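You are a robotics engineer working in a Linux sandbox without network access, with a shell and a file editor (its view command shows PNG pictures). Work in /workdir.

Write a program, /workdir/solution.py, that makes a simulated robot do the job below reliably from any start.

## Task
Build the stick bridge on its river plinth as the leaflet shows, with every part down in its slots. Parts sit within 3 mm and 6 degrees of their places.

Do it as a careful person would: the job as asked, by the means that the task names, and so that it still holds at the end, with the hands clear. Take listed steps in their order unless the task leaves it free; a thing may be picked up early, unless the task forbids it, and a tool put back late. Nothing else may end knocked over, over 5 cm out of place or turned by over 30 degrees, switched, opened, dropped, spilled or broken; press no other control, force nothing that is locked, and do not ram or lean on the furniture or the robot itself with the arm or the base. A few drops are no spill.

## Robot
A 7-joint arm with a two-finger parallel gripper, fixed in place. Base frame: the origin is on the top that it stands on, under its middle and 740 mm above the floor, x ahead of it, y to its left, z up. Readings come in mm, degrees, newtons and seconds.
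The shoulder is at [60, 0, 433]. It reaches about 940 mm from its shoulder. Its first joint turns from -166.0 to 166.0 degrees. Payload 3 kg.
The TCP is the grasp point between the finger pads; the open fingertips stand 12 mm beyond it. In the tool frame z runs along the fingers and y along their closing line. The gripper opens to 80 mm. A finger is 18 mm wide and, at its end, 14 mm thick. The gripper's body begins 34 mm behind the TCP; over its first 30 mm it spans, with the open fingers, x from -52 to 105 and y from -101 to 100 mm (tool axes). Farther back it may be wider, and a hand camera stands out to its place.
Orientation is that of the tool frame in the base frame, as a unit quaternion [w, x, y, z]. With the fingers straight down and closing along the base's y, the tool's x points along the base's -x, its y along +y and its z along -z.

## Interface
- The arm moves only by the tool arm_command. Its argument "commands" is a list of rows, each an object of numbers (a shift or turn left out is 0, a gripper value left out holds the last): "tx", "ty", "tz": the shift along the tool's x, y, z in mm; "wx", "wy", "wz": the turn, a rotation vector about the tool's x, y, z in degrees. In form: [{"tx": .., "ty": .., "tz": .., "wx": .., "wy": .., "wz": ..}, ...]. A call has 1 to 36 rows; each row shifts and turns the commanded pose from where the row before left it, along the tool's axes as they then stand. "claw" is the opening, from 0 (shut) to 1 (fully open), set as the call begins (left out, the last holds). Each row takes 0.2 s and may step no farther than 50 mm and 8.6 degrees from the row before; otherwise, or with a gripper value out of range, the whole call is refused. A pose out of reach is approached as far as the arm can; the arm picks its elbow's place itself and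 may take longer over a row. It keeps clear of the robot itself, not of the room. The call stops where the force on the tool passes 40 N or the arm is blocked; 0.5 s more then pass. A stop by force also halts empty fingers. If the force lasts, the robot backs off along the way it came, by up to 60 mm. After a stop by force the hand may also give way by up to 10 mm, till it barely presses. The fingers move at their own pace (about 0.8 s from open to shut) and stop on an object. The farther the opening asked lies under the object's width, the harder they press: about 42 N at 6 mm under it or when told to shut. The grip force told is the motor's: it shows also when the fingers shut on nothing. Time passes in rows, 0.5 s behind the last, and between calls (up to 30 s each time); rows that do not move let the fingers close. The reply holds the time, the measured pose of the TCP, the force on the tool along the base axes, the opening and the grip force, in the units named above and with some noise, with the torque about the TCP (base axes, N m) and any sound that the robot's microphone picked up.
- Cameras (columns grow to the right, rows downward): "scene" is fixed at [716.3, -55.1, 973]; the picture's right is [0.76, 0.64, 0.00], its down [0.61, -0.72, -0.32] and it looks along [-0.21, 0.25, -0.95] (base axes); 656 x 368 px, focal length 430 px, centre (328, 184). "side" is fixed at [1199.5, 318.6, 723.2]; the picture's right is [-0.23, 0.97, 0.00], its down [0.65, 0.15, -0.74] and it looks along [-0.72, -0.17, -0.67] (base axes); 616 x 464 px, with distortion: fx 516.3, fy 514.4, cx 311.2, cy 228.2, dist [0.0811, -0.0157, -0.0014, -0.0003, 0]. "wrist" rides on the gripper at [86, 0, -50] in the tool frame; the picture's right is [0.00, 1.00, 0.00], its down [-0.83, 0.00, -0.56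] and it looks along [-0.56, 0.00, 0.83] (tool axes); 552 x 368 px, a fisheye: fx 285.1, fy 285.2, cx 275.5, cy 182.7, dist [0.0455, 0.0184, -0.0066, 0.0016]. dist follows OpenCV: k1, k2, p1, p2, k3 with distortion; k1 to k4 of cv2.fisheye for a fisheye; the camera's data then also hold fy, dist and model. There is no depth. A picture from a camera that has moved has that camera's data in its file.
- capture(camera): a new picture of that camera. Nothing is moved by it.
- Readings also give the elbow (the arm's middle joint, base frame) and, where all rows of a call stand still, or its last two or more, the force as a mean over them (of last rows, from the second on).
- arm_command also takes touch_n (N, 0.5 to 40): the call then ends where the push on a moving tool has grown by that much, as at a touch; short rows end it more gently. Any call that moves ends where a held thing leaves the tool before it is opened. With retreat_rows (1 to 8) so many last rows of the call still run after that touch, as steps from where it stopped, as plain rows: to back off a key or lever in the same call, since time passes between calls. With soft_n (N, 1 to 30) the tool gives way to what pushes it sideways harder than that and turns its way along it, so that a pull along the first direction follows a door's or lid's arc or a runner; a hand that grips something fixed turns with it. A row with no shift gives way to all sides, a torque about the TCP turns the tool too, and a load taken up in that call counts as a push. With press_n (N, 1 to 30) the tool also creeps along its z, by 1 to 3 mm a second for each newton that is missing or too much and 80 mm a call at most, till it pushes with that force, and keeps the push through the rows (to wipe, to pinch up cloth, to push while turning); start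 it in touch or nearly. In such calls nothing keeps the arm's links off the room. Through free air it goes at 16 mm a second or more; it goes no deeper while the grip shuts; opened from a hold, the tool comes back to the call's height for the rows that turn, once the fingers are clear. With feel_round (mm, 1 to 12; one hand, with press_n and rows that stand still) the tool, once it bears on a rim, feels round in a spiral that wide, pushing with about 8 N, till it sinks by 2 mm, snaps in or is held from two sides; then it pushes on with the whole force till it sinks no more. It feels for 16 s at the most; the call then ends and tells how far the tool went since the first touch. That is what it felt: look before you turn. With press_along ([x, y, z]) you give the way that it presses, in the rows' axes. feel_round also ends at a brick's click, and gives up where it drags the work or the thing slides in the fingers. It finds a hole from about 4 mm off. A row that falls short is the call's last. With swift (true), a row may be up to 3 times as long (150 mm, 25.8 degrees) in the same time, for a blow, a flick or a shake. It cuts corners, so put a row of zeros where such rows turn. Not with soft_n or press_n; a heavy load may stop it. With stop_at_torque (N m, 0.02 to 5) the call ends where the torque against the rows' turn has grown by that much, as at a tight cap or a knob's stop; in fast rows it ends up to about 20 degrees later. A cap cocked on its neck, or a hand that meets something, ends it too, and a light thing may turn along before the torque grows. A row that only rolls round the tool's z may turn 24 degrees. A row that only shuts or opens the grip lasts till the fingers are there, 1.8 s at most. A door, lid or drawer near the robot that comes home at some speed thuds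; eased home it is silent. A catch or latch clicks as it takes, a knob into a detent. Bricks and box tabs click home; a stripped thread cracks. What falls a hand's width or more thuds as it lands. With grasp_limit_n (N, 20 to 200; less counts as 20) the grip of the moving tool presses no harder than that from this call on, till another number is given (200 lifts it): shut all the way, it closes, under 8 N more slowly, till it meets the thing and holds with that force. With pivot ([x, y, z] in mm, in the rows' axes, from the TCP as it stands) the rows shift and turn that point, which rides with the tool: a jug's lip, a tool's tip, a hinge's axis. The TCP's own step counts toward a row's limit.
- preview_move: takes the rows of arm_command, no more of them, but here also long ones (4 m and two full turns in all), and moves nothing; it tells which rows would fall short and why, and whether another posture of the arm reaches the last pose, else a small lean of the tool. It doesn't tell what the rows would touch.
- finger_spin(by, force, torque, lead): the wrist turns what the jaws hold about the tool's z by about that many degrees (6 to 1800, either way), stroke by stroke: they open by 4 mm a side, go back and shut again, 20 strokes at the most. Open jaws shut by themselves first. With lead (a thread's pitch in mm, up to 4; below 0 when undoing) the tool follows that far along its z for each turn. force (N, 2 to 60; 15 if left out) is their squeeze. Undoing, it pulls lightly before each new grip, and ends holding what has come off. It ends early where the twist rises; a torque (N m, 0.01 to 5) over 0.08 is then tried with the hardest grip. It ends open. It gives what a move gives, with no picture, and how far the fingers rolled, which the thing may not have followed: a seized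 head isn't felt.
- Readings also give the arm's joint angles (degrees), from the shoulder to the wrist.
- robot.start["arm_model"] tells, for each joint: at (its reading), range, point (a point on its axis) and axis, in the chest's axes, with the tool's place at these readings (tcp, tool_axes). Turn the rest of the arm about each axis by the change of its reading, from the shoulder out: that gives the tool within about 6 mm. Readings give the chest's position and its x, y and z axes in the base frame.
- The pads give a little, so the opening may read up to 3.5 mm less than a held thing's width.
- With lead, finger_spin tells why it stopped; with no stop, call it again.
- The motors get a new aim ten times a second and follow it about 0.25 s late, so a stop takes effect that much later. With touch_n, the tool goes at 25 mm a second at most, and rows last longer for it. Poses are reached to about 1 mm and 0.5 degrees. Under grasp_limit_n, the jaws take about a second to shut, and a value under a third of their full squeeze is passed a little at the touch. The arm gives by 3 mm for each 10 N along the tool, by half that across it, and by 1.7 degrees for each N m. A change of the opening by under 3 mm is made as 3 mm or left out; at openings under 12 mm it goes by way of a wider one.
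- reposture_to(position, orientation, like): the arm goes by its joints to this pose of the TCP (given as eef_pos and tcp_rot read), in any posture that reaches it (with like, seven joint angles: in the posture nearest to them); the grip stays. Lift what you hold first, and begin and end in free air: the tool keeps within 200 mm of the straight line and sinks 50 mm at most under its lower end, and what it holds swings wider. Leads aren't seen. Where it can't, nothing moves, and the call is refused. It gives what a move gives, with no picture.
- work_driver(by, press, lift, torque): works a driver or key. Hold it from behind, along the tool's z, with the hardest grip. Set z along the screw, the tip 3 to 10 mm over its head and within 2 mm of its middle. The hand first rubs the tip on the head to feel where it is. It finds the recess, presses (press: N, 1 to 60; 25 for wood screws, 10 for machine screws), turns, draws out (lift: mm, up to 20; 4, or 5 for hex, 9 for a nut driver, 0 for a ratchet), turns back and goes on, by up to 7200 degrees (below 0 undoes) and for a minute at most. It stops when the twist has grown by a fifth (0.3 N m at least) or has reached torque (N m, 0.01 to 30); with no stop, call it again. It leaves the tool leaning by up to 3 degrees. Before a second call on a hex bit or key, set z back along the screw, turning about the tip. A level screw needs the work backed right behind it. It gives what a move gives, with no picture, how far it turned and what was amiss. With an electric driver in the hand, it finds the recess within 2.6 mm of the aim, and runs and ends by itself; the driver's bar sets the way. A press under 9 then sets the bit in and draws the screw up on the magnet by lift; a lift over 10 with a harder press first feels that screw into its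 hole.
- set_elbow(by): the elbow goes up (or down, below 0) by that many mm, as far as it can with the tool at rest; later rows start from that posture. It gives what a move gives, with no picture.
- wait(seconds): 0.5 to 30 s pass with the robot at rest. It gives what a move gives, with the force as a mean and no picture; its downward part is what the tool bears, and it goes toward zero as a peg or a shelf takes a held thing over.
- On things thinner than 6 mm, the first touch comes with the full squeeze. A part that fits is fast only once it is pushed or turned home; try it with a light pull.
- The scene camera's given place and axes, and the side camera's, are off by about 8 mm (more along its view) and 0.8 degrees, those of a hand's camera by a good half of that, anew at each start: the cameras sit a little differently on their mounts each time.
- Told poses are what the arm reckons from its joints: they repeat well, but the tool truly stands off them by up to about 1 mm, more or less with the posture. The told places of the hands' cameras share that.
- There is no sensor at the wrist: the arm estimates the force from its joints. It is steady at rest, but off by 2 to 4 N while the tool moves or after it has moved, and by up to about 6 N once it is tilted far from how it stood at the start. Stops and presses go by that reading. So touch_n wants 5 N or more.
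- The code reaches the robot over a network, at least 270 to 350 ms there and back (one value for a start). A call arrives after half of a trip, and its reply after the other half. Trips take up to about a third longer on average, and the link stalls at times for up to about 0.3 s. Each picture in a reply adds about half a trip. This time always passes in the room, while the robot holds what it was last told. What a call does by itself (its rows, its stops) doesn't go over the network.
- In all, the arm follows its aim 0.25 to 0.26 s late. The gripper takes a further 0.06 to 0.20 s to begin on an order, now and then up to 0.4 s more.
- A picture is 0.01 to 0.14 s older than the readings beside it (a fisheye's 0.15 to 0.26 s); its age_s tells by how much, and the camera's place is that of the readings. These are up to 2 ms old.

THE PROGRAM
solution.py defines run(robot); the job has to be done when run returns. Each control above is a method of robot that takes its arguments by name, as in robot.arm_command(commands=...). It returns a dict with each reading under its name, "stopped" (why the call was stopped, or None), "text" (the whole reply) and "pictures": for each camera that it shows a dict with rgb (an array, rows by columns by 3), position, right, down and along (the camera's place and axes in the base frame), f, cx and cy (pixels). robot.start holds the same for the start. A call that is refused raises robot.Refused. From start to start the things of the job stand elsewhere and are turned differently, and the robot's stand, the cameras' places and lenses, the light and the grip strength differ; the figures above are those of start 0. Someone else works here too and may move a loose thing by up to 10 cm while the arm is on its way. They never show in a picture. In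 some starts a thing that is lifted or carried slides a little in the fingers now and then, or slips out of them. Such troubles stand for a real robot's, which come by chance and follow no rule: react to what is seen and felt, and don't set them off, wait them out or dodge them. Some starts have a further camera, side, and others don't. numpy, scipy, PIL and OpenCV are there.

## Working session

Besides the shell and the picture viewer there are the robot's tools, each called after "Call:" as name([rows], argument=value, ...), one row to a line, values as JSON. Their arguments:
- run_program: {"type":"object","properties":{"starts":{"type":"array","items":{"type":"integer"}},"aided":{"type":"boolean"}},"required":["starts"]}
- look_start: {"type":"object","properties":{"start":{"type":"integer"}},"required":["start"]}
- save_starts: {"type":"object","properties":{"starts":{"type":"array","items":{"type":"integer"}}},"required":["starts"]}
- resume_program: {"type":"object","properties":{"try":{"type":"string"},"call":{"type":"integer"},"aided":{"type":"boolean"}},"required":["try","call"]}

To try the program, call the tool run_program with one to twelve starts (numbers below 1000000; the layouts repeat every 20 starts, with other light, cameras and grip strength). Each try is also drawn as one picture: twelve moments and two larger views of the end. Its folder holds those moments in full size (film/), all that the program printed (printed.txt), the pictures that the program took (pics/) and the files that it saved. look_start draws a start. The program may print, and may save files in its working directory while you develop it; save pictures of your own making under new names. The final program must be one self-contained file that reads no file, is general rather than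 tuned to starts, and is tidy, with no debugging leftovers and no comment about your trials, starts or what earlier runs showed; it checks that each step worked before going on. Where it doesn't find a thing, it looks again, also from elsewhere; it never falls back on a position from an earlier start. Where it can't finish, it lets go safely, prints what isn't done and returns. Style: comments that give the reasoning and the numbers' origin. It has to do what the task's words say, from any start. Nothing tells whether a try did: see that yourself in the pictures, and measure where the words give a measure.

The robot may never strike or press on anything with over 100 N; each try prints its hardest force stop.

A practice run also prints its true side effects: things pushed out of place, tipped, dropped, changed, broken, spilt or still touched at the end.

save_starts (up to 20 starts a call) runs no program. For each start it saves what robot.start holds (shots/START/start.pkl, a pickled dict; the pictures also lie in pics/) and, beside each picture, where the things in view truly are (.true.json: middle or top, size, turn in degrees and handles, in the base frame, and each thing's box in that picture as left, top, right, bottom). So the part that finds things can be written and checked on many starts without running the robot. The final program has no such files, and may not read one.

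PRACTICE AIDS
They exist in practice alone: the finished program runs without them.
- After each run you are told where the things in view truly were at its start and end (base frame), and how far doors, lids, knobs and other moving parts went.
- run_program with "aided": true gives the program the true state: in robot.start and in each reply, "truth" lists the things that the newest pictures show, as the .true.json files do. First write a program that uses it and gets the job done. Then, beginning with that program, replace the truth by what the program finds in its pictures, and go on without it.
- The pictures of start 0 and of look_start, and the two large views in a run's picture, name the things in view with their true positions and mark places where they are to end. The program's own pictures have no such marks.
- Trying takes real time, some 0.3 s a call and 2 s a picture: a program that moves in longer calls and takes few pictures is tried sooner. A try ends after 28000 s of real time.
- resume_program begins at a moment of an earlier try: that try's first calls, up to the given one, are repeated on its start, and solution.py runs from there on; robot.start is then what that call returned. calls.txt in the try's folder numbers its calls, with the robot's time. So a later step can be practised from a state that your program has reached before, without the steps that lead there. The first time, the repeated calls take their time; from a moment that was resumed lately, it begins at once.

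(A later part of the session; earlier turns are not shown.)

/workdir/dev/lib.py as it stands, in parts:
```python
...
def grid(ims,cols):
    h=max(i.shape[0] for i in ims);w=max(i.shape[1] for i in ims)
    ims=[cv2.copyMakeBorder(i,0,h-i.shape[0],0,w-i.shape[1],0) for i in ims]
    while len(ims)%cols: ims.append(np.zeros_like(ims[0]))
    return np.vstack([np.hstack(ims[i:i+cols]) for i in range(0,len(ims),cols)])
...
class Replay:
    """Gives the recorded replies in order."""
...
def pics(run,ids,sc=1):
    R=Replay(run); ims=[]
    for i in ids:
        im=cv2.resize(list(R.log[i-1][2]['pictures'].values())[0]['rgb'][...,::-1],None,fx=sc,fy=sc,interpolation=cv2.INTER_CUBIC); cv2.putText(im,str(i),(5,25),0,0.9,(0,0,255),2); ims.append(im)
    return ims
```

Call:
run_program(starts=[300,301,302,303,304,306,307,308,309,310,311,312])

```text
start 300: the program ran to its end; ended at 531 s after 277 calls; force stops 0; side effects: none; picture: runs/036_start300/film.png
truly, at the start (base frame, mm): bridge pier middle [489.0, 77.0, 39.0], turned 135.0 degrees; bridge pier middle [573.0, 162.0, 39.0], turned 135.0 degrees; bridge pier middle [658.0, 247.0, 39.0], turned 135.0 degrees; road deck middle [718.0, 325.0, 31.0], turned 135.0 degrees; road deck middle [617.0, 427.0, 31.0], turned 135.0 degrees; side truss middle [358.0, 74.0, 57.0], turned 135.0 degrees; side truss middle [312.0, 28.0, 57.0], turned 135.0 degrees; cross tie middle [766.0, 383.0, 26.0], turned 45.0 degrees; cross tie middle [674.0, 475.0, 26.0], turned 45.0 degrees; cross tie middle [755.0, 464.0, 26.0], turned 45.0 degrees; stick bridge leaflet middle [253.0, 444.0, 133.0], turned 42.0 degrees; river plinth middle [481.0, 254.0, 25.0], turned 45.0 degrees; red craft board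 middle [513.0, 222.0, 18.0], turned 45.0 degrees
truly, at the end (base frame, mm): bridge pier middle [401.0, 174.0, 43.0], turned -135.0 degrees; bridge pier middle [481.0, 254.0, 43.0], turned -135.0 degrees; bridge pier middle [563.0, 335.0, 43.0], turned -135.0 degrees; road deck middle [522.0, 295.0, 57.0], turned 45.0 degrees; road deck middle [441.0, 214.0, 57.0], turned 45.0 degrees; side truss middle [458.0, 277.0, 83.0], turned 45.0 degrees; side truss middle [505.0, 231.0, 83.0], turned 45.0 degrees; cross tie middle [441.0, 214.0, 114.0], turned 45.0 degrees; cross tie middle [482.0, 254.0, 114.0], turned 45.0 degrees; cross tie middle [522.0, 294.0, 114.0], turned 45.0 degrees; river plinth middle [482.0, 254.0, 25.0], turned 45.0 degrees; red craft board middle [513.0, 222.0, 18.0], turned 45.0 degrees; stick bridge leaflet middle [253.0, 444.0, 133.0], turned 42.0 degrees
The bridge is built: all parts are down in their slots.
calls 277 pictures 62 previews 16 t [530.5] cpu 42

start 301: the program ran to its end; ended at 513 s after 277 calls; force stops 0; side effects: none; picture: runs/036_start301/film.png
truly, at the start (base frame, mm): bridge pier middle [466.0, 453.0, 39.0], turned -45.0 degrees; bridge pier middle [381.0, 368.0, 39.0], turned -45.0 degrees; bridge pier middle [296.0, 283.0, 39.0], turned -45.0 degrees; road deck middle [236.0, 205.0, 31.0], turned -45.0 degrees; road deck middle [338.0, 103.0, 31.0], turned -45.0 degrees; side truss middle [597.0, 457.0, 57.0], turned -45.0 degrees; side truss middle [643.0, 503.0, 57.0], turned -45.0 degrees; cross tie middle [189.0, 148.0, 26.0], turned -135.0 degrees; cross tie middle [281.0, 56.0, 26.0], turned -135.0 degrees; cross tie middle [199.0, 66.0, 26.0], turned -135.0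 degrees
truly, at the end (base frame, mm): bridge pier middle [554.0, 357.0, 43.0], turned 45.0 degrees; bridge pier middle [473.0, 277.0, 43.0], turned 45.0 degrees; bridge pier middle [392.0, 196.0, 43.0], turned 45.0 degrees; road deck middle [433.0, 236.0, 57.0], turned 45.0 degrees; road deck middle [514.0, 317.0, 57.0], turned 45.0 degrees; side truss middle [497.0, 254.0, 83.0], turned -135.0 degrees; side truss middle [451.0, 301.0, 83.0], turned -135.0 degrees; cross tie middle [514.0, 318.0, 114.0], turned -135.0 degrees; cross tie middle [474.0, 277.0, 114.0], turned -135.0 degrees; cross tie middle [433.0, 237.0, 114.0], turned -136.0 degrees; river plinth middle [473.0, 277.0, 25.0], turned -135.0 degrees; red craft board middle [441.0, 308.0, 18.0], turned -135.0 degrees; stick bridge leaflet middle [761.0, 169.0, 133.0], turned -132.0 degrees
The bridge is built: all parts are down in their slots.
calls 277 pictures 61 previews 16 t [512.9] cpu 42

start 302: the program ran to its end; ended at 590 s after 307 calls; force stops 0; side effects: none; picture: runs/036_start302/film.png
truly, at the start (base frame, mm): bridge pier middle [489.0, 77.0, 39.0], turned 135.0 degrees; bridge pier middle [573.0, 162.0, 39.0], turned 135.0 degrees; bridge pier middle [658.0, 247.0, 39.0], turned 135.0 degrees; road deck middle [718.0, 325.0, 31.0], turned 135.0 degrees; road deck middle [617.0, 427.0, 31.0], turned 135.0 degrees; side truss middle [358.0, 74.0, 57.0], turned 135.0 degrees; side truss middle [312.0, 28.0, 57.0], turned 135.0 degrees; cross tie middle [766.0, 383.0, 26.0], turned 45.0 degrees; cross tie middle [674.0, 474.0, 26.0], turned 45.0 degrees; cross tie middle [755.0, 464.0, 26.0], turned 45.0 degrees; stick bridge leaflet middle [324.0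, 446.0, 133.0], turned 46.0 degrees; river plinth middle [482.0, 254.0, 25.0], turned 45.0 degrees; red craft board middle [513.0, 222.0, 18.0], turned 45.0 degrees
truly, at the end (base frame, mm): bridge pier middle [402.0, 174.0, 43.0], turned -135.0 degrees; bridge pier middle [563.0, 335.0, 43.0], turned -135.0 degrees; bridge pier middle [482.0, 254.0, 43.0], turned -135.0 degrees; road deck middle [523.0, 294.0, 57.0], turned 45.0 degrees; road deck middle [442.0, 214.0, 57.0], turned 45.0 degrees; side truss middle [459.0, 278.0, 83.0], turned 45.0 degrees; side truss middle [506.0, 231.0, 83.0], turned 45.0 degrees; cross tie middle [442.0, 214.0, 114.0], turned 44.0 degrees; cross tie middle [482.0, 254.0, 114.0], turned 44.0 degrees; cross tie middle [523.0, 295.0, 114.0], turned 44.0 degrees; river plinth middle [482.0, 254.0, 25.0], turned 45.0 degrees; red craft board middle [513.0, 222.0, 18.0], turned 45.0 degrees; stick bridge leaflet middle [324.0, 446.0, 133.0], turned 46.0 degrees
Once more: moved: pier at (574, 162, 19)
The bridge is built: all parts are down in their slots.
calls 307 pictures 71 previews 25 t [590.2] cpu 54

start 303: the program ran to its end; ended at 502 s after 268 calls; force stops 0; side effects: none; picture: runs/036_start303/film.png
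truly, at the start (base frame, mm): bridge pier middle [466.0, 453.0, 39.0], turned -45.0 degrees; bridge pier middle [381.0, 368.0, 39.0], turned -45.0 degrees; bridge pier middle [296.0, 284.0, 39.0], turned -45.0 degrees; road deck middle [236.0, 205.0, 31.0], turned -45.0 degrees; road deck middle [338.0, 103.0, 31.0], turned -45.0 degrees; side truss middle [597.0, 457.0, 57.0], turned -45.0 degrees; side truss middle [643.0, 503.0, 57.0], turned -45.0 degrees; cross tie middle [189.0, 148.0, 26.0], turned -135.0 degrees; cross tie middle [281.0, 56.0, 26.0], turned -135.0 degrees; cross tie middle [199.0, 66.0, 26.0], turned -135.0 degrees; river plinth middle [473.0, 276.0, 25.0], turned -135.0 degrees; red craft board middle [441.0, 308.0, 18.0], turned -135.0 degrees; stick bridge leaflet middle [727.0, 155.0, 133.0], turned -139.0 degrees
truly, at the end (base frame, mm): bridge pier middle [554.0, 357.0, 43.0], turned 45.0 degrees; bridge pier middle [473.0, 276.0, 43.0], turned 45.0 degrees; bridge pier middle [392.0, 195.0, 43.0], turned 45.0 degrees; road deck middle [432.0, 236.0, 57.0], turned 45.0 degrees; road deck middle [513.0, 316.0, 57.0], turned -135.0 degrees; side truss middle [496.0, 252.0, 83.0], turned -135.0 degrees; side truss middle [450.0, 299.0, 83.0], turned -135.0 degrees; cross tie middle [513.0, 317.0, 114.0], turned -136.0 degrees; cross tie middle [472.0, 276.0, 114.0], turned -136.0 degrees; cross tie middle [433.0, 235.0, 114.0], turned -135.0 degrees; river plinth middle [473.0, 276.0, 25.0], turned -135.0 degrees; red craft board middle [441.0, 308.0, 18.0], turned -135.0 degrees; stick bridge leaflet middle [727.0, 155.0, 133.0], turned -139.0 degrees
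The bridge is built: all parts are down in their slots.
calls 268 pictures 61 previews 16 t [501.8] cpu 42

start 304: the program ran to its end; ended at 797 s after 401 calls; force stops 0; side effects: none; picture: runs/036_start304/film.png
truly, at the start (base frame, mm): bridge pier middle [489.0, 77.0, 39.0], turned 135.0 degrees; bridge pier middle [573.0, 162.0, 39.0], turned 135.0 degrees; bridge pier middle [658.0, 247.0, 39.0], turned 135.0 degrees; road deck middle [718.0, 325.0, 31.0], turned 135.0 degrees; road deck middle [617.0, 427.0, 31.0], turned 135.0 degrees; side truss middle [358.0, 74.0, 57.0], turned 135.0 degrees; side truss middle [312.0, 28.0, 57.0], turned 135.0 degrees; cross tie middle [766.0, 383.0, 26.0], turned 45.0 degrees; cross tie middle [674.0, 475.0, 26.0], turned 45.0 degrees; cross tie middle [755.0, 464.0, 26.0], turned 45.0 degrees; stick bridge leaflet middle [295.0, 403.0, 133.0], turned 40.0 degrees
truly, at the end (base frame, mm): bridge pier middle [401.0, 173.0, 43.0], turned -135.0 degrees; bridge pier middle [571.0, 342.0, 42.0], turned 45.0 degrees; bridge pier middle [482.0, 254.0, 43.0], turned -135.0 degrees; road deck middle [523.0, 293.0, 54.0], turned 45.0 degrees; road deck middle [442.0, 213.0, 57.0], turned 45.0 degrees; side truss middle [459.0, 277.0, 83.0], turned 45.0 degrees; side truss middle [506.0, 230.0, 83.0], turned 45.0 degrees; cross tie middle [442.0, 214.0, 114.0], turned 45.0 degrees; cross tie middle [483.0, 253.0, 114.0], turned 45.0 degrees; cross tie middle [704.0, 476.0, 26.0], turned 48.0 degrees; river plinth middle [482.0, 254.0, 25.0], turned 45.0 degrees; red craft board middle [513.0, 222.0, 18.0], turned 45.0 degrees
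Once more: the pier at (573, 163, 88) slipped out of the fingers
Once more: the pier at (525, 209, 88) slipped out of the fingers
[125] RELAY [ -33.      6.35   20.    -20.53  116.4  -116.4 ] [  -9.99 -107.71   41.78   46.75   80.96  -46.71]
[178] AGAIN pier at (563, 335, 28) 4.31 6.31
Once more: moved: tie at (756, 465, 19)
Once more: out of place: deck at (524, 296, 53)
[400] ERROR 
Stopped: no part can be brought to the deck at (57, 0, 34) of the plinth. Not done: deck at (57, 0, 34) of the plinth; tie at (57, 0, 88) of the plinth
calls 401 pictures 90 previews 48 t [797.1] cpu 163

start 306: the program ran to its end; ended at 518 s after 273 calls; force stops 0; side effects: none; picture: runs/036_start306/film.png
truly, at the start (base frame, mm): bridge pier middle [400.0, -241.0, 39.0], turned 90.0 degrees; bridge pier middle [520.0, -241.0, 39.0], turned 90.0 degrees; bridge pier middle [640.0, -241.0, 39.0], turned 90.0 degrees; road deck middle [738.0, -228.0, 31.0], turned 90.0 degrees; road deck middle [738.0, -84.0, 31.0], turned 90.0 degrees; side truss middle [305.0, -151.0, 57.0], turned 90.0 degrees; side truss middle [240.0, -151.0, 57.0], turned 90.0 degrees; cross tie middle [812.0, -221.0, 26.0], turned 0.0 degrees; cross tie middle [812.0, -91.0, 26.0], turned 0.0 degrees; cross tie middle [862.0, -156.0, 26.0], turned 0.0 degrees; stick bridge leaflet middle [562.0, 194.0, 133.0], turned 7.0 degrees; river plinth middle [520.0, -111.0, 25.0], turned 0.0 degrees; red craft board middle [520.0, -156.0, 18.0], turned 0.0 degrees
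truly, at the end (base frame, mm): bridge pier middle [406.0, -111.0, 43.0], turned 180.0 degrees; bridge pier middle [520.0, -112.0, 43.0], turned 180.0 degrees; bridge pier middle [635.0, -112.0, 43.0], turned 180.0 degrees; road deck middle [578.0, -112.0, 57.0], turned 0.0 degrees; road deck middle [463.0, -111.0, 57.0], turned 0.0 degrees; side truss middle [521.0, -79.0, 83.0], turned 0.0 degrees; side truss middle [520.0, -145.0, 83.0], turned 180.0 degrees; cross tie middle [464.0, -112.0, 114.0], turned -1.0 degrees; cross tie middle [521.0, -112.0, 114.0], turned 0.0 degrees; cross tie middle [578.0, -112.0, 114.0], turned 0.0 degrees; river plinth middle [520.0, -111.0, 25.0], turned 0.0 degrees; red craft board middle [520.0, -156.0, 18.0], turned 0.0 degrees; stick bridge leaflet middle [562.0, 194.0, 133.0], turned 7.0 degrees
The bridge is built: all parts are down in their slots.
calls 273 pictures 61 previews 16 t [518.2] cpu 42

start 307: the program ran to its end; ended at 588 s after 309 calls; force stops 0; side effects: none; picture: runs/036_start307/film.png
truly, at the start (base frame, mm): bridge pier middle [466.0, 453.0, 39.0], turned -45.0 degrees; bridge pier middle [381.0, 368.0, 39.0], turned -45.0 degrees; bridge pier middle [296.0, 283.0, 39.0], turned -45.0 degrees; road deck middle [236.0, 205.0, 31.0], turned -45.0 degrees; road deck middle [338.0, 103.0, 31.0], turned -45.0 degrees; side truss middle [597.0, 457.0, 57.0], turned -45.0 degrees; side truss middle [643.0, 503.0, 57.0], turned -45.0 degrees; cross tie middle [189.0, 148.0, 26.0], turned -135.0 degrees; cross tie middle [281.0, 56.0, 26.0], turned -135.0 degrees; cross tie middle [199.0, 66.0, 26.0], turned -135.0 degrees; stick bridge leaflet middle [734.0, 180.0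, 133.0], turned -139.0 degrees; river plinth middle [473.0, 276.0, 25.0], turned -135.0 degrees; red craft board middle [441.0, 308.0, 18.0], turned -135.0 degrees
truly, at the end (base frame, mm): bridge pier middle [554.0, 357.0, 43.0], turned 45.0 degrees; bridge pier middle [473.0, 276.0, 43.0], turned 45.0 degrees; bridge pier middle [393.0, 195.0, 43.0], turned 45.0 degrees; road deck middle [433.0, 236.0, 57.0], turned 45.0 degrees; road deck middle [513.0, 316.0, 57.0], turned -135.0 degrees; side truss middle [496.0, 253.0, 83.0], turned -135.0 degrees; side truss middle [450.0, 299.0, 83.0], turned -135.0 degrees; cross tie middle [514.0, 316.0, 114.0], turned -135.0 degrees; cross tie middle [473.0, 276.0, 114.0], turned -135.0 degrees; cross tie middle [433.0, 236.0, 114.0], turned -135.0 degrees; river plinth middle [473.0, 276.0, 25.0], turned -135.0 degrees; red craft board middle [441.0, 308.0, 18.0], turned -135.0 degrees; stick bridge leaflet middle [734.0, 180.0, 133.0], turned -139.0 degrees
Once more: moved: tie at (279, 56, 20)
The bridge is built: all parts are down in their slots.
calls 309 pictures 70 previews 25 t [587.4] cpu 53

start 308: the program ran to its end; ended at 555 s after 291 calls; force stops 0; side effects: none; picture: runs/036_start308/film.png
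truly, at the start (base frame, mm): bridge pier middle [466.0, 453.0, 39.0], turned -45.0 degrees; bridge pier middle [381.0, 368.0, 39.0], turned -45.0 degrees; bridge pier middle [296.0, 284.0, 39.0], turned -45.0 degrees; road deck middle [236.0, 205.0, 31.0], turned -45.0 degrees; road deck middle [338.0, 103.0, 31.0], turned -45.0 degrees; side truss middle [597.0, 457.0, 57.0], turned -45.0 degrees; side truss middle [643.0, 503.0, 57.0], turned -45.0 degrees; cross tie middle [189.0, 148.0, 26.0], turned -135.0 degrees; cross tie middle [281.0, 56.0, 26.0], turned -135.0 degrees; cross tie middle [199.0, 66.0, 26.0], turned -135.0 degrees; red craft board middle [441.0, 308.0, 18.0], turned -135.0 degrees; river plinth middle [473.0, 276.0, 25.0], turned -135.0 degrees
truly, at the end (base frame, mm): bridge pier middle [554.0, 357.0, 43.0], turned 45.0 degrees; bridge pier middle [474.0, 277.0, 43.0], turned 45.0 degrees; bridge pier middle [393.0, 196.0, 43.0], turned 45.0 degrees; road deck middle [434.0, 236.0, 57.0], turned 45.0 degrees; road deck middle [514.0, 317.0, 57.0], turned -135.0 degrees; side truss middle [497.0, 254.0, 83.0], turned -135.0 degrees; side truss middle [451.0, 300.0, 83.0], turned -135.0 degrees; cross tie middle [515.0, 318.0, 114.0], turned -135.0 degrees; cross tie middle [474.0, 278.0, 114.0], turned -135.0 degrees; cross tie middle [434.0, 237.0, 114.0], turned -135.0 degrees; river plinth middle [473.0, 276.0, 25.0], turned -135.0 degrees; red craft board middle [441.0, 308.0, 18.0], turned -135.0 degrees; stick bridge leaflet middle [716.0, 144.0, 133.0], turned -146.0 degrees
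Once more: the pier at (466, 453, 100) slipped out of the fingers
The bridge is built: all parts are down in their slots.
calls 291 pictures 69 previews 21 t [555.1] cpu 54

start 309: the program ran to its end; ended at 790 s after 418 calls; force stops 0; side effects: none; picture: runs/036_start309/film.png
truly, at the start (base frame, mm): bridge pier middle [391.0, 300.0, 39.0], turned 180.0 degrees; bridge pier middle [391.0, 420.0, 39.0], turned 180.0 degrees; bridge pier middle [391.0, 540.0, 39.0], turned 180.0 degrees; road deck middle [378.0, 638.0, 31.0], turned 180.0 degrees; road deck middle [234.0, 638.0, 31.0], turned 180.0 degrees; side truss middle [301.0, 205.0, 57.0], turned 180.0 degrees; side truss middle [301.0, 140.0, 57.0], turned 180.0 degrees; cross tie middle [371.0, 712.0, 26.0], turned 90.0 degrees; cross tie middle [241.0, 712.0, 26.0], turned 90.0 degrees; cross tie middle [306.0, 762.0, 26.0], turned 90.0 degrees; stick bridge leaflet middle [-5.0, 470.0, 133.0], turned 83.0 degrees; river plinth middle [261.0, 420.0, 25.0], turned 90.0 degrees; red craft board middle [306.0, 420.0, 18.0], turned 90.0 degrees
truly, at the end (base frame, mm): bridge pier middle [261.0, 306.0, 43.0], turned 90.0 degrees; bridge pier middle [261.0, 534.0, 43.0], turned -90.0 degrees; bridge pier middle [261.0, 420.0, 43.0], turned -91.0 degrees; road deck middle [261.0, 477.0, 57.0], turned 90.0 degrees; road deck middle [262.0, 364.0, 57.0], turned 90.0 degrees; side truss middle [228.0, 420.0, 83.0], turned -90.0 degrees; side truss middle [294.0, 419.0, 83.0], turned 90.0 degrees; cross tie middle [261.0, 363.0, 114.0], turned 89.0 degrees; cross tie middle [261.0, 420.0, 114.0], turned 89.0 degrees; cross tie middle [261.0, 477.0, 114.0], turned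 89.0 degrees; river plinth middle [261.0, 420.0, 25.0], turned 90.0 degrees; red craft board middle [306.0, 420.0, 18.0], turned 90.0 degrees; stick bridge leaflet middle [-5.0, 470.0, 133.0], turned 83.0 degrees
Once more: moved: pier at (393, 420, 19)
Once more: the pier at (331, 468, 66) slipped out of the fingers
[151] RELAY [-34.     9.12  46.4  100.84 100.84 -41.77] [  -5.92 -166.58    3.71   18.18   10.43   59.37]
Once more: the deck at (380, 636, 71) slipped out of the fingers
The bridge is built: all parts are down in their slots.
calls 418 pictures 94 previews 49 t [789.5] cpu 92

start 310: the program ran to its end; ended at 527 s after 288 calls; force stops 0; side effects: none; picture: runs/036_start310/film.png
truly, at the start (base frame, mm): bridge pier middle [466.0, 453.0, 39.0], turned -45.0 degrees; bridge pier middle [381.0, 368.0, 39.0], turned -45.0 degrees; bridge pier middle [296.0, 283.0, 39.0], turned -45.0 degrees; road deck middle [236.0, 205.0, 31.0], turned -45.0 degrees; road deck middle [338.0, 103.0, 31.0], turned -45.0 degrees; side truss middle [597.0, 457.0, 57.0], turned -45.0 degrees; side truss middle [643.0, 503.0, 57.0], turned -45.0 degrees; cross tie middle [189.0, 148.0, 26.0], turned -135.0 degrees; cross tie middle [281.0, 56.0, 26.0], turned -135.0 degrees; cross tie middle [199.0, 66.0, 26.0], turned -135.0 degrees; river plinth middle [473.0, 276.0, 25.0], turned -135.0 degrees; red craft board middle [441.0, 308.0, 18.0], turned -135.0 degrees; stick bridge leaflet middle [733.0, 137.0, 133.0], turned -147.0 degrees
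truly, at the end (base frame, mm): bridge pier middle [553.0, 358.0, 43.0], turned 45.0 degrees; bridge pier middle [472.0, 277.0, 43.0], turned 45.0 degrees; bridge pier middle [392.0, 196.0, 43.0], turned 45.0 degrees; road deck middle [432.0, 237.0, 57.0], turned 45.0 degrees; road deck middle [512.0, 317.0, 57.0], turned -135.0 degrees; side truss middle [496.0, 254.0, 83.0], turned -135.0 degrees; side truss middle [449.0, 301.0, 83.0], turned -135.0 degrees; cross tie middle [513.0, 318.0, 114.0], turned -135.0 degrees; cross tie middle [473.0, 278.0, 114.0], turned -135.0 degrees; cross tie middle [432.0, 238.0, 114.0], turned -135.0 degrees; river plinth middle [473.0, 277.0, 25.0], turned -135.0 degrees; red craft board middle [441.0, 308.0, 18.0], turned -135.0 degrees; stick bridge leaflet middle [733.0, 137.0, 133.0], turned -147.0 degrees
[38] AGAIN pier at (552, 359, 26) -0.37 6.06
The bridge is built: all parts are down in their slots.
calls 288 pictures 65 previews 16 t [526.9] cpu 43

start 311: the program ran to its end; ended at 602 s after 315 calls; force stops 0; side effects: none; picture: runs/036_start311/film.png
truly, at the start (base frame, mm): bridge pier middle [441.0, 300.0, 39.0], turned 180.0 degrees; bridge pier middle [441.0, 420.0, 39.0], turned 180.0 degrees; bridge pier middle [441.0, 540.0, 39.0], turned 180.0 degrees; road deck middle [428.0, 638.0, 31.0], turned 180.0 degrees; road deck middle [284.0, 638.0, 31.0], turned 180.0 degrees; side truss middle [351.0, 205.0, 57.0], turned 180.0 degrees; side truss middle [351.0, 140.0, 57.0], turned 180.0 degrees; cross tie middle [421.0, 712.0, 26.0], turned 90.0 degrees; cross tie middle [291.0, 712.0, 26.0], turned 90.0 degrees; cross tie middle [356.0, 762.0, 26.0], turned 90.0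 degrees; stick bridge leaflet middle [33.0, 508.0, 133.0], turned 91.0 degrees; river plinth middle [311.0, 420.0, 25.0], turned 90.0 degrees; red craft board middle [356.0, 420.0, 18.0], turned 90.0 degrees
truly, at the end (base frame, mm): bridge pier middle [312.0, 306.0, 43.0], turned -90.0 degrees; bridge pier middle [312.0, 420.0, 43.0], turned -90.0 degrees; bridge pier middle [312.0, 535.0, 43.0], turned -90.0 degrees; road deck middle [312.0, 477.0, 57.0], turned 90.0 degrees; road deck middle [313.0, 363.0, 57.0], turned 90.0 degrees; side truss middle [279.0, 420.0, 83.0], turned -90.0 degrees; side truss middle [345.0, 421.0, 83.0], turned -90.0 degrees; cross tie middle [312.0, 363.0, 114.0], turned 91.0 degrees; cross tie middle [312.0, 421.0, 114.0], turned 90.0 degrees; cross tie middle [313.0, 478.0, 114.0], turned 90.0 degrees; river plinth middle [312.0, 420.0, 25.0], turned 90.0 degrees; red craft board middle [356.0, 420.0, 18.0], turned 90.0 degrees; stick bridge leaflet middle [33.0, 508.0, 133.0], turned 91.0 degrees
Once more: the pier at (409, 296, 100) slipped out of the fingers
[176] AGAIN truss at (279, 422, 63) 8.18 11.10
[182] AGAIN truss at (279, 421, 62) 8.67 9.23
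[191] AGAIN truss at (281, 421, 64) 8.84 12.55
The bridge is built: all parts are down in their slots.
calls 315 pictures 72 previews 21 t [601.7] cpu 58

start 312: the program ran to its end; ended at 881 s after 513 calls; force stops 0; side effects: none; picture: runs/036_start312/film.png
truly, at the start (base frame, mm): bridge pier middle [441.0, 300.0, 39.0], turned 180.0 degrees; bridge pier middle [441.0, 420.0, 39.0], turned 180.0 degrees; bridge pier middle [441.0, 540.0, 39.0], turned 180.0 degrees; road deck middle [428.0, 638.0, 31.0], turned 180.0 degrees; road deck middle [284.0, 638.0, 31.0], turned 180.0 degrees; side truss middle [351.0, 205.0, 57.0], turned 180.0 degrees; side truss middle [351.0, 140.0, 57.0], turned 180.0 degrees; cross tie middle [421.0, 712.0, 26.0], turned 90.0 degrees; cross tie middle [291.0, 712.0, 26.0], turned 90.0 degrees; cross tie middle [356.0, 762.0, 26.0], turned 90.0 degrees; stick bridge leaflet middle [15.0, 483.0, 133.0], turned 102.0 degrees; river plinth middle [311.0, 420.0, 25.0], turned 90.0 degrees; red craft board middle [356.0, 420.0, 18.0], turned 90.0 degrees
truly, at the end (base frame, mm): bridge pier middle [311.0, 306.0, 43.0], turned -90.0 degrees; bridge pier middle [311.0, 420.0, 43.0], turned -90.0 degrees; bridge pier middle [312.0, 534.0, 43.0], turned -90.0 degrees; road deck middle [311.0, 477.0, 57.0], turned 90.0 degrees; road deck middle [311.0, 363.0, 57.0], turned 90.0 degrees; side truss middle [344.0, 420.0, 83.0], turned -90.0 degrees; side truss middle [278.0, 420.0, 83.0], turned -90.0 degrees; cross tie middle [311.0, 363.0, 114.0], turned 91.0 degrees; cross tie middle [312.0, 420.0, 114.0], turned 91.0 degrees; cross tie middle [312.0, 477.0, 114.0], turned 90.0 degrees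; river plinth middle [311.0, 420.0, 25.0], turned 90.0 degrees; red craft board middle [356.0, 420.0, 18.0], turned 90.0 degrees; stick bridge leaflet middle [15.0, 483.0, 133.0], turned 102.0 degrees
[163] AGAIN truss at (280, 423, 63) 8.48 11.35
[172] AGAIN truss at (280, 422, 67) 6.44 21.70
[183] AGAIN truss at (282, 418, 64) 11.11 11.48
[190] AGAIN truss at (279, 420, 64) 7.81 14.07
[197] AGAIN truss at (280, 419, 64) 10.43 12.63
[208] AGAIN truss at (280, 421, 63) 8.93 11.81
Once more: the truss doesn't go in
Once more: moved: truss at (352, 204, 35)
[273] RELAY [-57.    -9.5   72.5  -69.28  69.28  69.28] [ -15.26 -143.59    3.05  -29.44  110.39 -110.32]
[305] AGAIN truss at (280, 422, 67) 7.55 21.24
[316] AGAIN truss at (280, 419, 59) 3.16 9.93
[330] UNSEATED truss at (0, 33, 34) of the plinth [-1.12 -1.83  3.59 -0.74 -3.01  0.25] 10.27 0.30
Once more: the truss at (0, 33, 34) of the plinth is not down in its slots
[365] AGAIN truss at (281, 423, 66) 6.93 19.52
[376] AGAIN truss at (279, 423, 66) 6.86 19.41
[387] AGAIN truss at (282, 421, 62) 6.49 11.57
[397] AGAIN truss at (275, 422, 62) 3.01 16.01
The bridge is built: all parts are down in their slots.
calls 513 pictures 118 previews 37 t [880.4] cpu 80
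```

```bash
cd /workdir && grep -vE "candidate|hunt \(|registered" runs/036_start304/debug.txt | sed -n '3,200p' | cut -c1-150 | awk -F'[][]' '$2>=100'
```

```text
[101]   refreshed pier at (659, 247, 19) [ 0.71 -0.2  -0.06  0.01  0.06  0.05] 0.72
[101] HUNT pier [  1.71 -88.78  10.58  87.62  23.52  23.63] 0.86
[114]   inspected pier at (-114, 0, 4) of the plinth [-0.05  0.17 -0.08  0.35 -0.05  0.04] 0.72
[116]   relay goals 354 576
[118] TAKE pier at (546, 193, 30) [ -33.      6.35   20.    -20.53  116.4  -116.4 ] [ 0.  0. -0.]
[122]   close look [ 0.51 -0.1  -0.77 -0.02 -0.08  0.08] 0.80
[125]   gripped 39.40 [-0.35  0.02  0.06  0.17 -0.22 -0.12]
[125] RELAY [ -33.      6.35   20.    -20.53  116.4  -116.4 ] [  -9.99 -107.71   41.78   46.75   80.96  -46.71]
[138] TAKE pier at (660, 248, 18) [   0.     0.    23.5 -180.     0.     0. ] [0. 0. 0.]
[141]   close look [-1.45 -0.02  0.48  0.    0.06 -0.03] 0.91
[144]   gripped 21.40 [-0.24  0.76 -0.35 -0.29 -0.17  0.12]
[148]   in hand pier [-0.53  0.41 -0.32  0.62 -0.19 -0.09] 0.92
[150]      ! arm_command stopped in row 9: the force on the tool changed by as much a  [-0.9, 1.4, -0.1]
[151]   pushed to [-0.37 -0.2   0.05 -0.02 -0.07  0.07]
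[152]   in hand pier [ 0.14  0.02  0.19 -0.05  0.33 -0.02] 0.92
[152]   seat [ 0.04 -0.42 -0.37] [ 0.23 -0.13 -0.  ]
[158]   placed pier at (0, 0, 4) of the plinth [-0.4   0.2  -0.01  0.08  0.06 -0.29] 0.04 0.89
[158]    level [-0.36  0.16 -0.    0.    0.   -0.28] 0.89
[161] TAKE pier at (550, 171, 61) [-33.     0.    40.39 173.87  -0.    46.59] [ 0. -0. -0.]
[164]   close look [ 0.09 -0.16  0.49  0.25  0.01 -0.01] 0.92
[167]   gripped 21.40 [-0.61 -0.1  -0.28 -0.03  0.1   0.13]
[171]   in hand pier [-0.26  0.4  -0.1   0.18 -0.66 -0.49] 0.85
[176]      ! arm_command stopped in row 7: the force on the tool changed by as much a  [-1.9, -1.3, 0.2]
[177]      ! arm_command stopped in row 4: the force on the tool changed by as much a  [-2.4, -1.1, -0.1]
[177]   pushed to [ 2.71 -0.03 -4.34  0.06  0.03  0.21]
[178]   in hand pier [-0.63 -0.06  1.02 -0.1   1.21  0.01] 0.79
[178]   seat [ 0.36 -0.34  4.31] [1.32 0.43 6.31]
[178] AGAIN pier at (563, 335, 28) 4.31 6.31
[180]   in hand pier [ 0.77 -0.02 -1.1   0.   -1.46  0.03] 0.80
[185]      ! arm_command stopped in row 7: the force on the tool changed by as much a  [-1.3, -3.0, 0.9]
[186]   pushed to [ 0.36  0.27 -0.21  0.28  0.25 -0.24]
[187]   in hand pier [-0.11 -0.    0.1  -0.02  0.12  0.02] 0.82
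[187]   seat [-0.43 -0.27  0.1 ] [0.38 0.36 0.82]
[192]   placed pier at (114, 0, 4) of the plinth [ 0.01  0.2  -0.02  0.46  0.16  0.4 ] 0.19 0.84
[192]    level [ 0.1  -0.08  0.    0.01  0.    0.4 ] 0.83
[195] TAKE deck at (617, 427, 27) [  0.    0.    7.5   0.  180.    0. ] [0. 0. 0.]
[198]   close look [ 0.7   0.64  0.54 -0.02  0.27 -0.22] 0.75
[202]   gripped 49.60 [ 0.04 -0.48  0.57  0.22 -0.14  0.07]
[206]   in hand deck [-0.08  0.42  0.76 -0.34 -0.39 -0.04] 0.71
[209]      ! arm_command stopped in row 12: the force on the tool changed by as much   [0.2, 1.5, 0.0]
[210]   pushed to [ 0.14  0.01  0.23  0.1  -0.14  0.07]
[211]   in hand deck [ 0.25  0.08 -0.18 -0.04 -0.06  0.02] 0.67
[211]   seat [-0.28 -0.48 -0.36] [ 0.09 -0.13  0.13]
[216]   placed deck at (-57, 0, 34) of the plinth [-0.36 -0.36  0.5   1.05 -0.5   0.3 ] 1.44 0.79
[216]    level [-0.39 -0.41  0.05  0.01  0.    0.28] 0.75
[219] TAKE deck at (719, 326, 27) [  0.    0.    7.5   0.  180.    0. ] [0. 0. 0.]
[223]   close look [ 0.38  1.35  0.8  -0.01  0.22 -0.13] 0.83
[226]   gripped 49.60 [-0.09  0.15 -0.15 -0.16  0.32  0.2 ]
[230] SLIDE deck [ 0.02  0.34  4.22 -0.07 -0.1  -0.02] 0.80
[235]   pushed to [-0.67  0.24 -0.51 -0.15 -0.03  0.23]
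[236]   in hand deck [ 0.03  0.04 -0.04  0.11 -0.   -0.03] 0.75
[236]   seat [0.04 0.32 0.48] [0.2  0.46 0.66]
[241]   placed deck at (57, 0, 34) of the plinth [ 1.25  0.42  0.13  0.41 -0.05  0.06] 0.36 0.81
[241]    level [ 1.29  0.38  0.03  0.01 -0.    0.08] 0.82
[244] TAKE truss at (358, 73, 27) [-28.5   0.   60.5   0.  180.    0. ] [0. 0. 0.]
[247]   close look [ 0.84  0.24  0.12 -0.14 -0.11 -0.03] 0.59
[251]   gripped 5.30 [-0.45 -0.07 -0.45  0.1  -0.04 -0.03]
[255] SLIDE truss [-2.34  0.2   1.97 -0.21  0.73 -0.04] 0.55
[259]      ! arm_command stopped in row 8: the force on the tool changed by as much a  [-0.8, 0.8, -0.5]
[260]      ! arm_command stopped in row 4: the force on the tool changed by as much a  [-0.2, 1.1, -0.8]
[261]      ! arm_command stopped in row 6: the force on the tool changed by as much a  [-0.4, 1.5, -0.9]
[262]      ! arm_command stopped in row 4: the force on the tool changed by as much a  [0.8, 0.8, -0.9]
[262]   pushed to [-0.15  0.14 -3.92 -0.01 -0.1   0.32]
[263] SLIDE truss [-1.3   0.16  2.89  0.32  0.08 -0.03] 0.55
[263]   seat [1.01 0.4  1.68] [2.54 1.94 1.79]
[268]   placed truss at (0, 33, 34) of the plinth [-0.31 -0.55  0.19 -0.18 -0.05 -0.32] 0.31 0.61
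[268]    level [-0.33 -0.47  0.03 -0.15 -0.   -0.29] 0.60
[271] TAKE truss at (312, 27, 26) [-28.5    0.    61.05   0.   170.     0.  ] [0. 0. 0.]
[274]   close look [ 0.69 -0.31  0.37 -0.1  -0.15 -0.22] 0.65
[277]   gripped 5.30 [-0.33 -0.06 -0.48  0.41 -0.02 -0.03]
[281]   in hand truss [ 0.05  0.36 -0.87  0.4  -0.44 -0.12] 0.72
[286]   pushed to [ 0.07 -0.45 -0.71  0.13  0.   -0.2 ]
[287]   in hand truss [ 0.24  0.03 -0.15 -0.04  0.02  0.03] 0.74
[287]   seat [-0.21 -1.03  0.4 ] [ 0.07 -0.87  0.83]
[292]   placed truss at (0, -33, 34) of the plinth [-0.53 -0.58  0.44 -0.06 -0.04 -0.08] 0.54 0.62
[292]    level [-0.54 -0.42  0.1   0.02  0.01 -0.05] 0.61
[295] TAKE tie at (675, 476, 19) [   0.      0.     17.55   -0.   -170.     -0.  ] [  2.6    0.   -14.77]
[298]   close look [-0.13  1.32  0.24  0.04 -0.15 -0.2 ] 0.72
[301]   gripped 11.10 [-0.02  0.54 -0.07 -0.01 -0.32  0.33]
[305] SLIDE tie [-0.95  0.37  2.09 -0.01 -0.23 -0.23] 0.89
[308]   pushed to [-0.04  0.24  0.67  0.04 -0.25  0.17]
[309]   in hand tie [-0.05  0.01 -0.02 -0.07 -0.1  -0.03] 0.89
[309]   seat [-0.33 -0.23 -0.64] [-0.05  0.07 -0.08]
[314]   placed tie at (0, 0, 88) of the plinth [-0.35 -0.15  0.46 -0.92  0.36 -0.3 ] 0.84 0.88
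[314]    level [-0.33 -0.1   0.04 -0.    0.   -0.2 ] 0.86
[317] TAKE tie at (767, 384, 19) [   0.      0.     17.39   -0.   -150.     -0.  ] [  7.5   -0.   -12.99]
[320]   close look [ 0.24  1.75  0.26  0.07 -0.09 -0.07] 0.97
[324]   gripped 11.20 [-0.53 -0.31 -0.15 -0.18 -0.    0.11]
[328]   in hand tie [ 1.45  0.34  0.59  0.09  0.59 -0.18] 0.98
[333]      ! arm_command stopped in row 10: the force on the tool changed by as much   [-0.1, -2.0, 1.8]
[334]   pushed to [-0.41 -0.77 -0.54 -0.01  0.34  0.34]
[335]   in hand tie [-0.05  0.06 -0.06  0.03  0.52  0.05] 0.98
[335]   seat [-0.19  0.18 -0.79] [0.44 0.68 0.51]
[340]   placed tie at (-57, 0, 88) of the plinth [ 0.16 -0.6   0.04 -1.17  0.17 -0.27] 0.29 0.90
[340]    level [ 0.16 -0.38  0.01 -0.01  0.   -0.26] 0.89
[343] TAKE tie at (756, 465, 19) [  10.      0.     17.39   -0.   -150.     -0.  ] [ 22.5   -0.   -38.97]
[346]   close look [ 8.27 -0.56 -0.01  0.    0.    0.68] 0.18
[346] retry moved: tie at (756, 465, 19)
[359] HUNT tie [314.05  -0.28  -0.37  -2.84  -2.32  92.53] 0.77
[372]   inspected deck at (-57, 0, 34) of the plinth [-0.09  0.2  -0.06  0.03  0.16  0.18] 0.75
[372]   inspected deck at (57, 0, 34) of the plinth [-1.96 -1.14 -3.42  0.05  3.87 -0.38] 0.73
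[372]   inspected tie at (0, 0, 88) of the plinth [-0.04  0.04  0.05 -0.15  0.02 -0.19] 0.80
[372]   inspected tie at (-57, 0, 88) of the plinth [ 0.03  0.06 -0.    0.12  0.09 -0.06] 0.79
[372] retry out of place: deck at (524, 296, 53)
[385] HUNT deck [53.9  -1.35 41.31  1.05 -2.46 -0.51] 0.44
[398]   inspected deck at (-57, 0, 34) of the plinth [-0.06  0.18 -0.14 -0.06  0.26  0.2 ] 0.74
[398]   inspected tie at (0, 0, 88) of the plinth [-0.04  0.09  0.1   0.01  0.06 -0.14] 0.80
[398]   inspected tie at (-57, 0, 88) of the plinth [-0.05  0.05 -0.02  0.04  0.04 -0.11] 0.80
[400]   relay goals 0 352
[400]   relay goals 0 352
[400]   relay goals 0 352
[400] ERROR 
```

View /workdir/runs/036_start304/film.png

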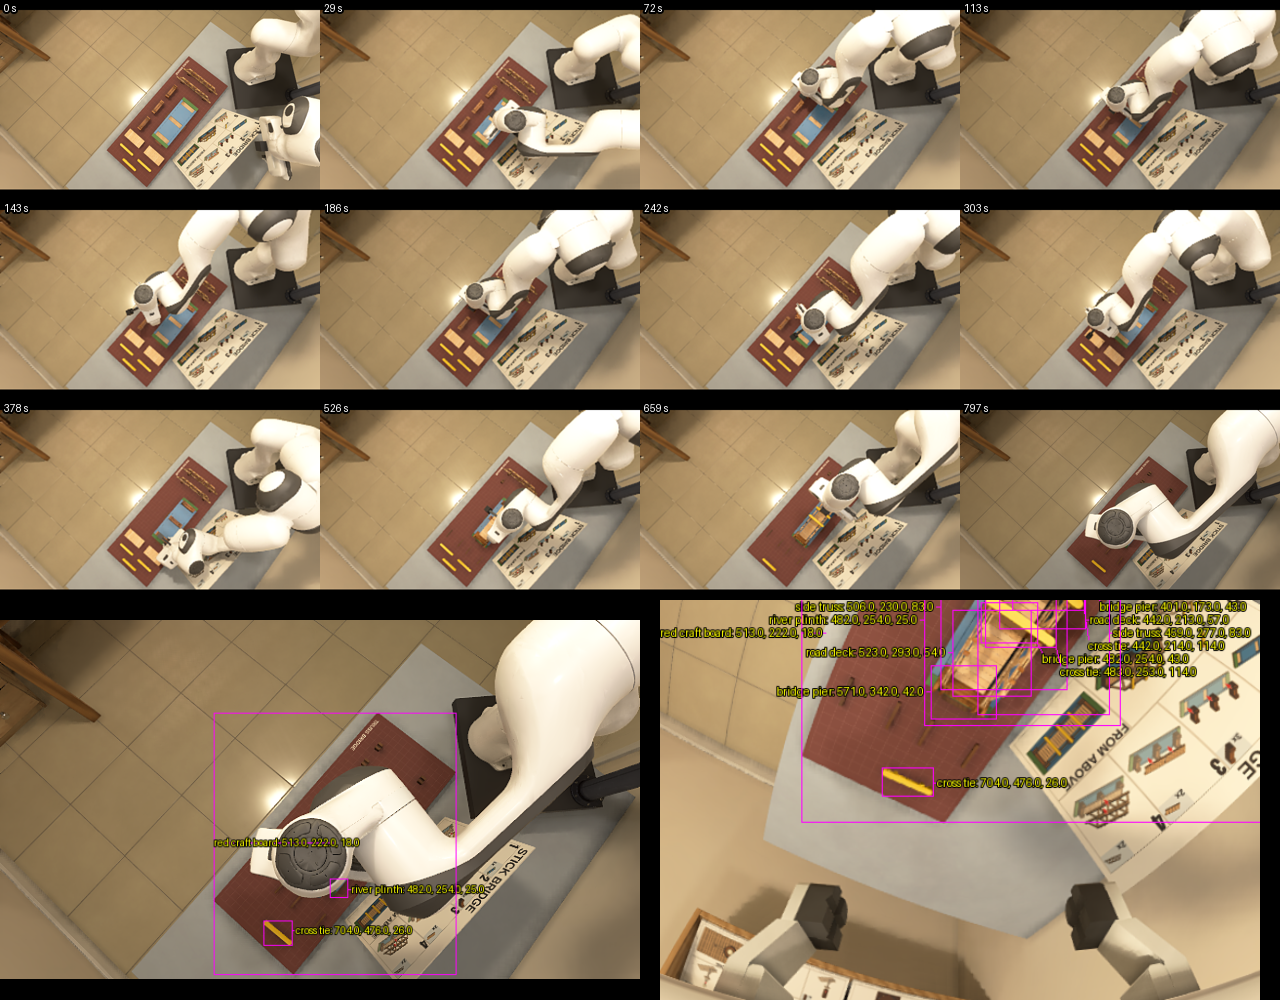

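```bash
cd /workdir/dev && python3 - <<'EOF'
from lib import *
R=Replay('036_start304')
ids=[i+1 for i,(n,k,r) in enumerate(R.log) if n=='capture' and 236<=i+1<=372]
print(ids)
ims=pics('036_start304',[239,241,255,263,266,268,292,362])
cv2.imwrite('/tmp/a.png',grid(ims,2))
for i in range(251,266):
    n,k,r=R.log[i]
    print(i+1,n,len(k.get('commands',[])),r.get('eef_pos'),r.get('ft_force'),r.get('grip_width'),(r.get('stopped') or '')[:30])
EOF
```

```text
[236, 239, 241, 247, 255, 263, 266, 268, 274, 281, 287, 290, 292, 298, 305, 309, 312, 314, 320, 328, 335, 338, 340, 346, 350, 353, 356, 359, 363, 366, 369, 372]Traceback (most recent call last):
  File "<stdin>", line 5, in <module>
  File "/workdir/dev/lib.py", line 49, in pics
    im=cv2.resize(list(R.log[i-1][2]['pictures'].values())[0]['rgb'][...,::-1],None,fx=sc,fy=sc,interpolation=cv2.INTER_CUBIC); cv2.putText(im,str(i),(5,25),0,0.9,(0,0,255),2); ims.append(im)
                  ~~~~~~~~~~~~~~~~~~~~~~~~~~~~~~~~~~~~~~~~^^^
IndexError: list index out of range
```

View /tmp/a.png

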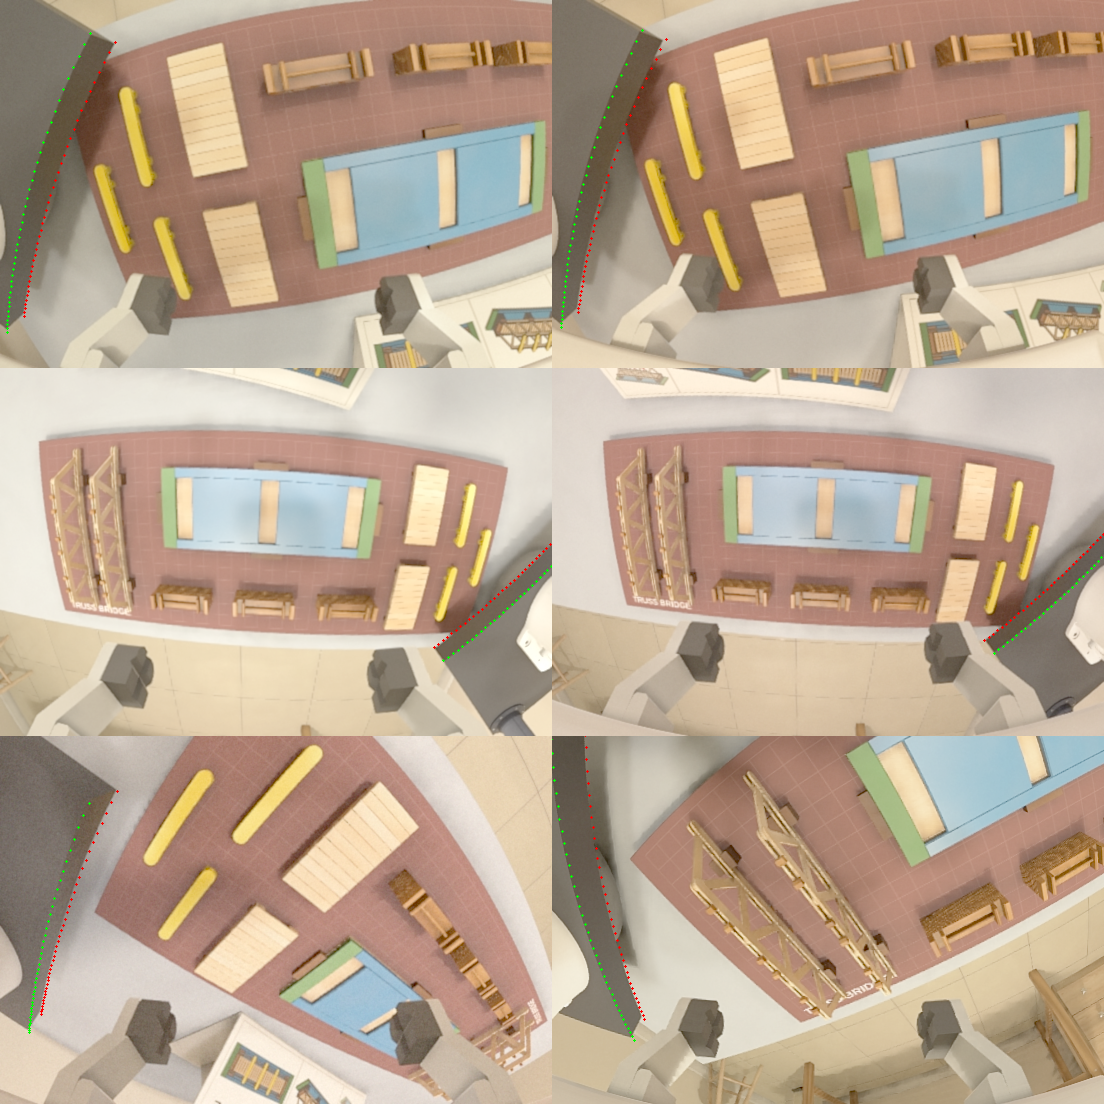

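```bash
cd /workdir/dev && python3 - <<'EOF'
from lib import *
R=Replay('036_start304')
ims=pics('036_start304',[239,241,255,263,266,268,292,363])
cv2.imwrite('/tmp/a.png',grid(ims,2))
for i in range(251,266):
    n,k,r=R.log[i]
    print(i+1,n,len(k.get('commands',[])),r.get('eef_pos'),r.get('ft_force'),r.get('grip_width'),(r.get('stopped') or '')[:30])
EOF
```

```text
252 arm_command 2 [377.7, 53.4, 162.5] [0.4, 1.4, -1.3] 4.9 
253 arm_command 13 [438.9, 258.5, 188.2] [-0.7, 0.9, -1.2] 4.9 
254 arm_command 6 [438.8, 258.4, 153.5] [-0.5, 0.4, 1.3] 4.9 
255 capture 0 None None None 
256 arm_command 4 [437.1, 255.5, 127.3] [-0.7, 0.4, -2.1] 4.9 
257 arm_command 1 [438.2, 256.4, 128.2] [-0.2, 0.6, -2.8] 4.9 
258 arm_command 1 [438.1, 256.3, 128.1] [0.0, 0.7, -3.0] 4.9 
259 arm_command 12 [438.0, 256.0, 123.2] [-0.8, 0.8, -0.5] 4.9 stopped in row 8: the force on
260 arm_command 8 [438.2, 256.2, 122.1] [-0.2, 1.1, -0.8] 4.9 stopped in row 4: the force on
261 arm_command 7 [438.3, 256.3, 120.2] [-0.4, 1.5, -0.9] 4.9 stopped in row 6: the force on
262 arm_command 5 [437.8, 256.4, 120.1] [0.8, 0.8, -0.9] 4.9 stopped in row 4: the force on
263 capture 0 None None None 
264 arm_command 1 [437.8, 256.3, 120.1] [0.2, 0.6, -2.0] 18.0 
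265 arm_command 3 [437.6, 255.7, 164.8] [0.6, 1.1, -2.1] 18.0 
266 capture 0 None None None 
```

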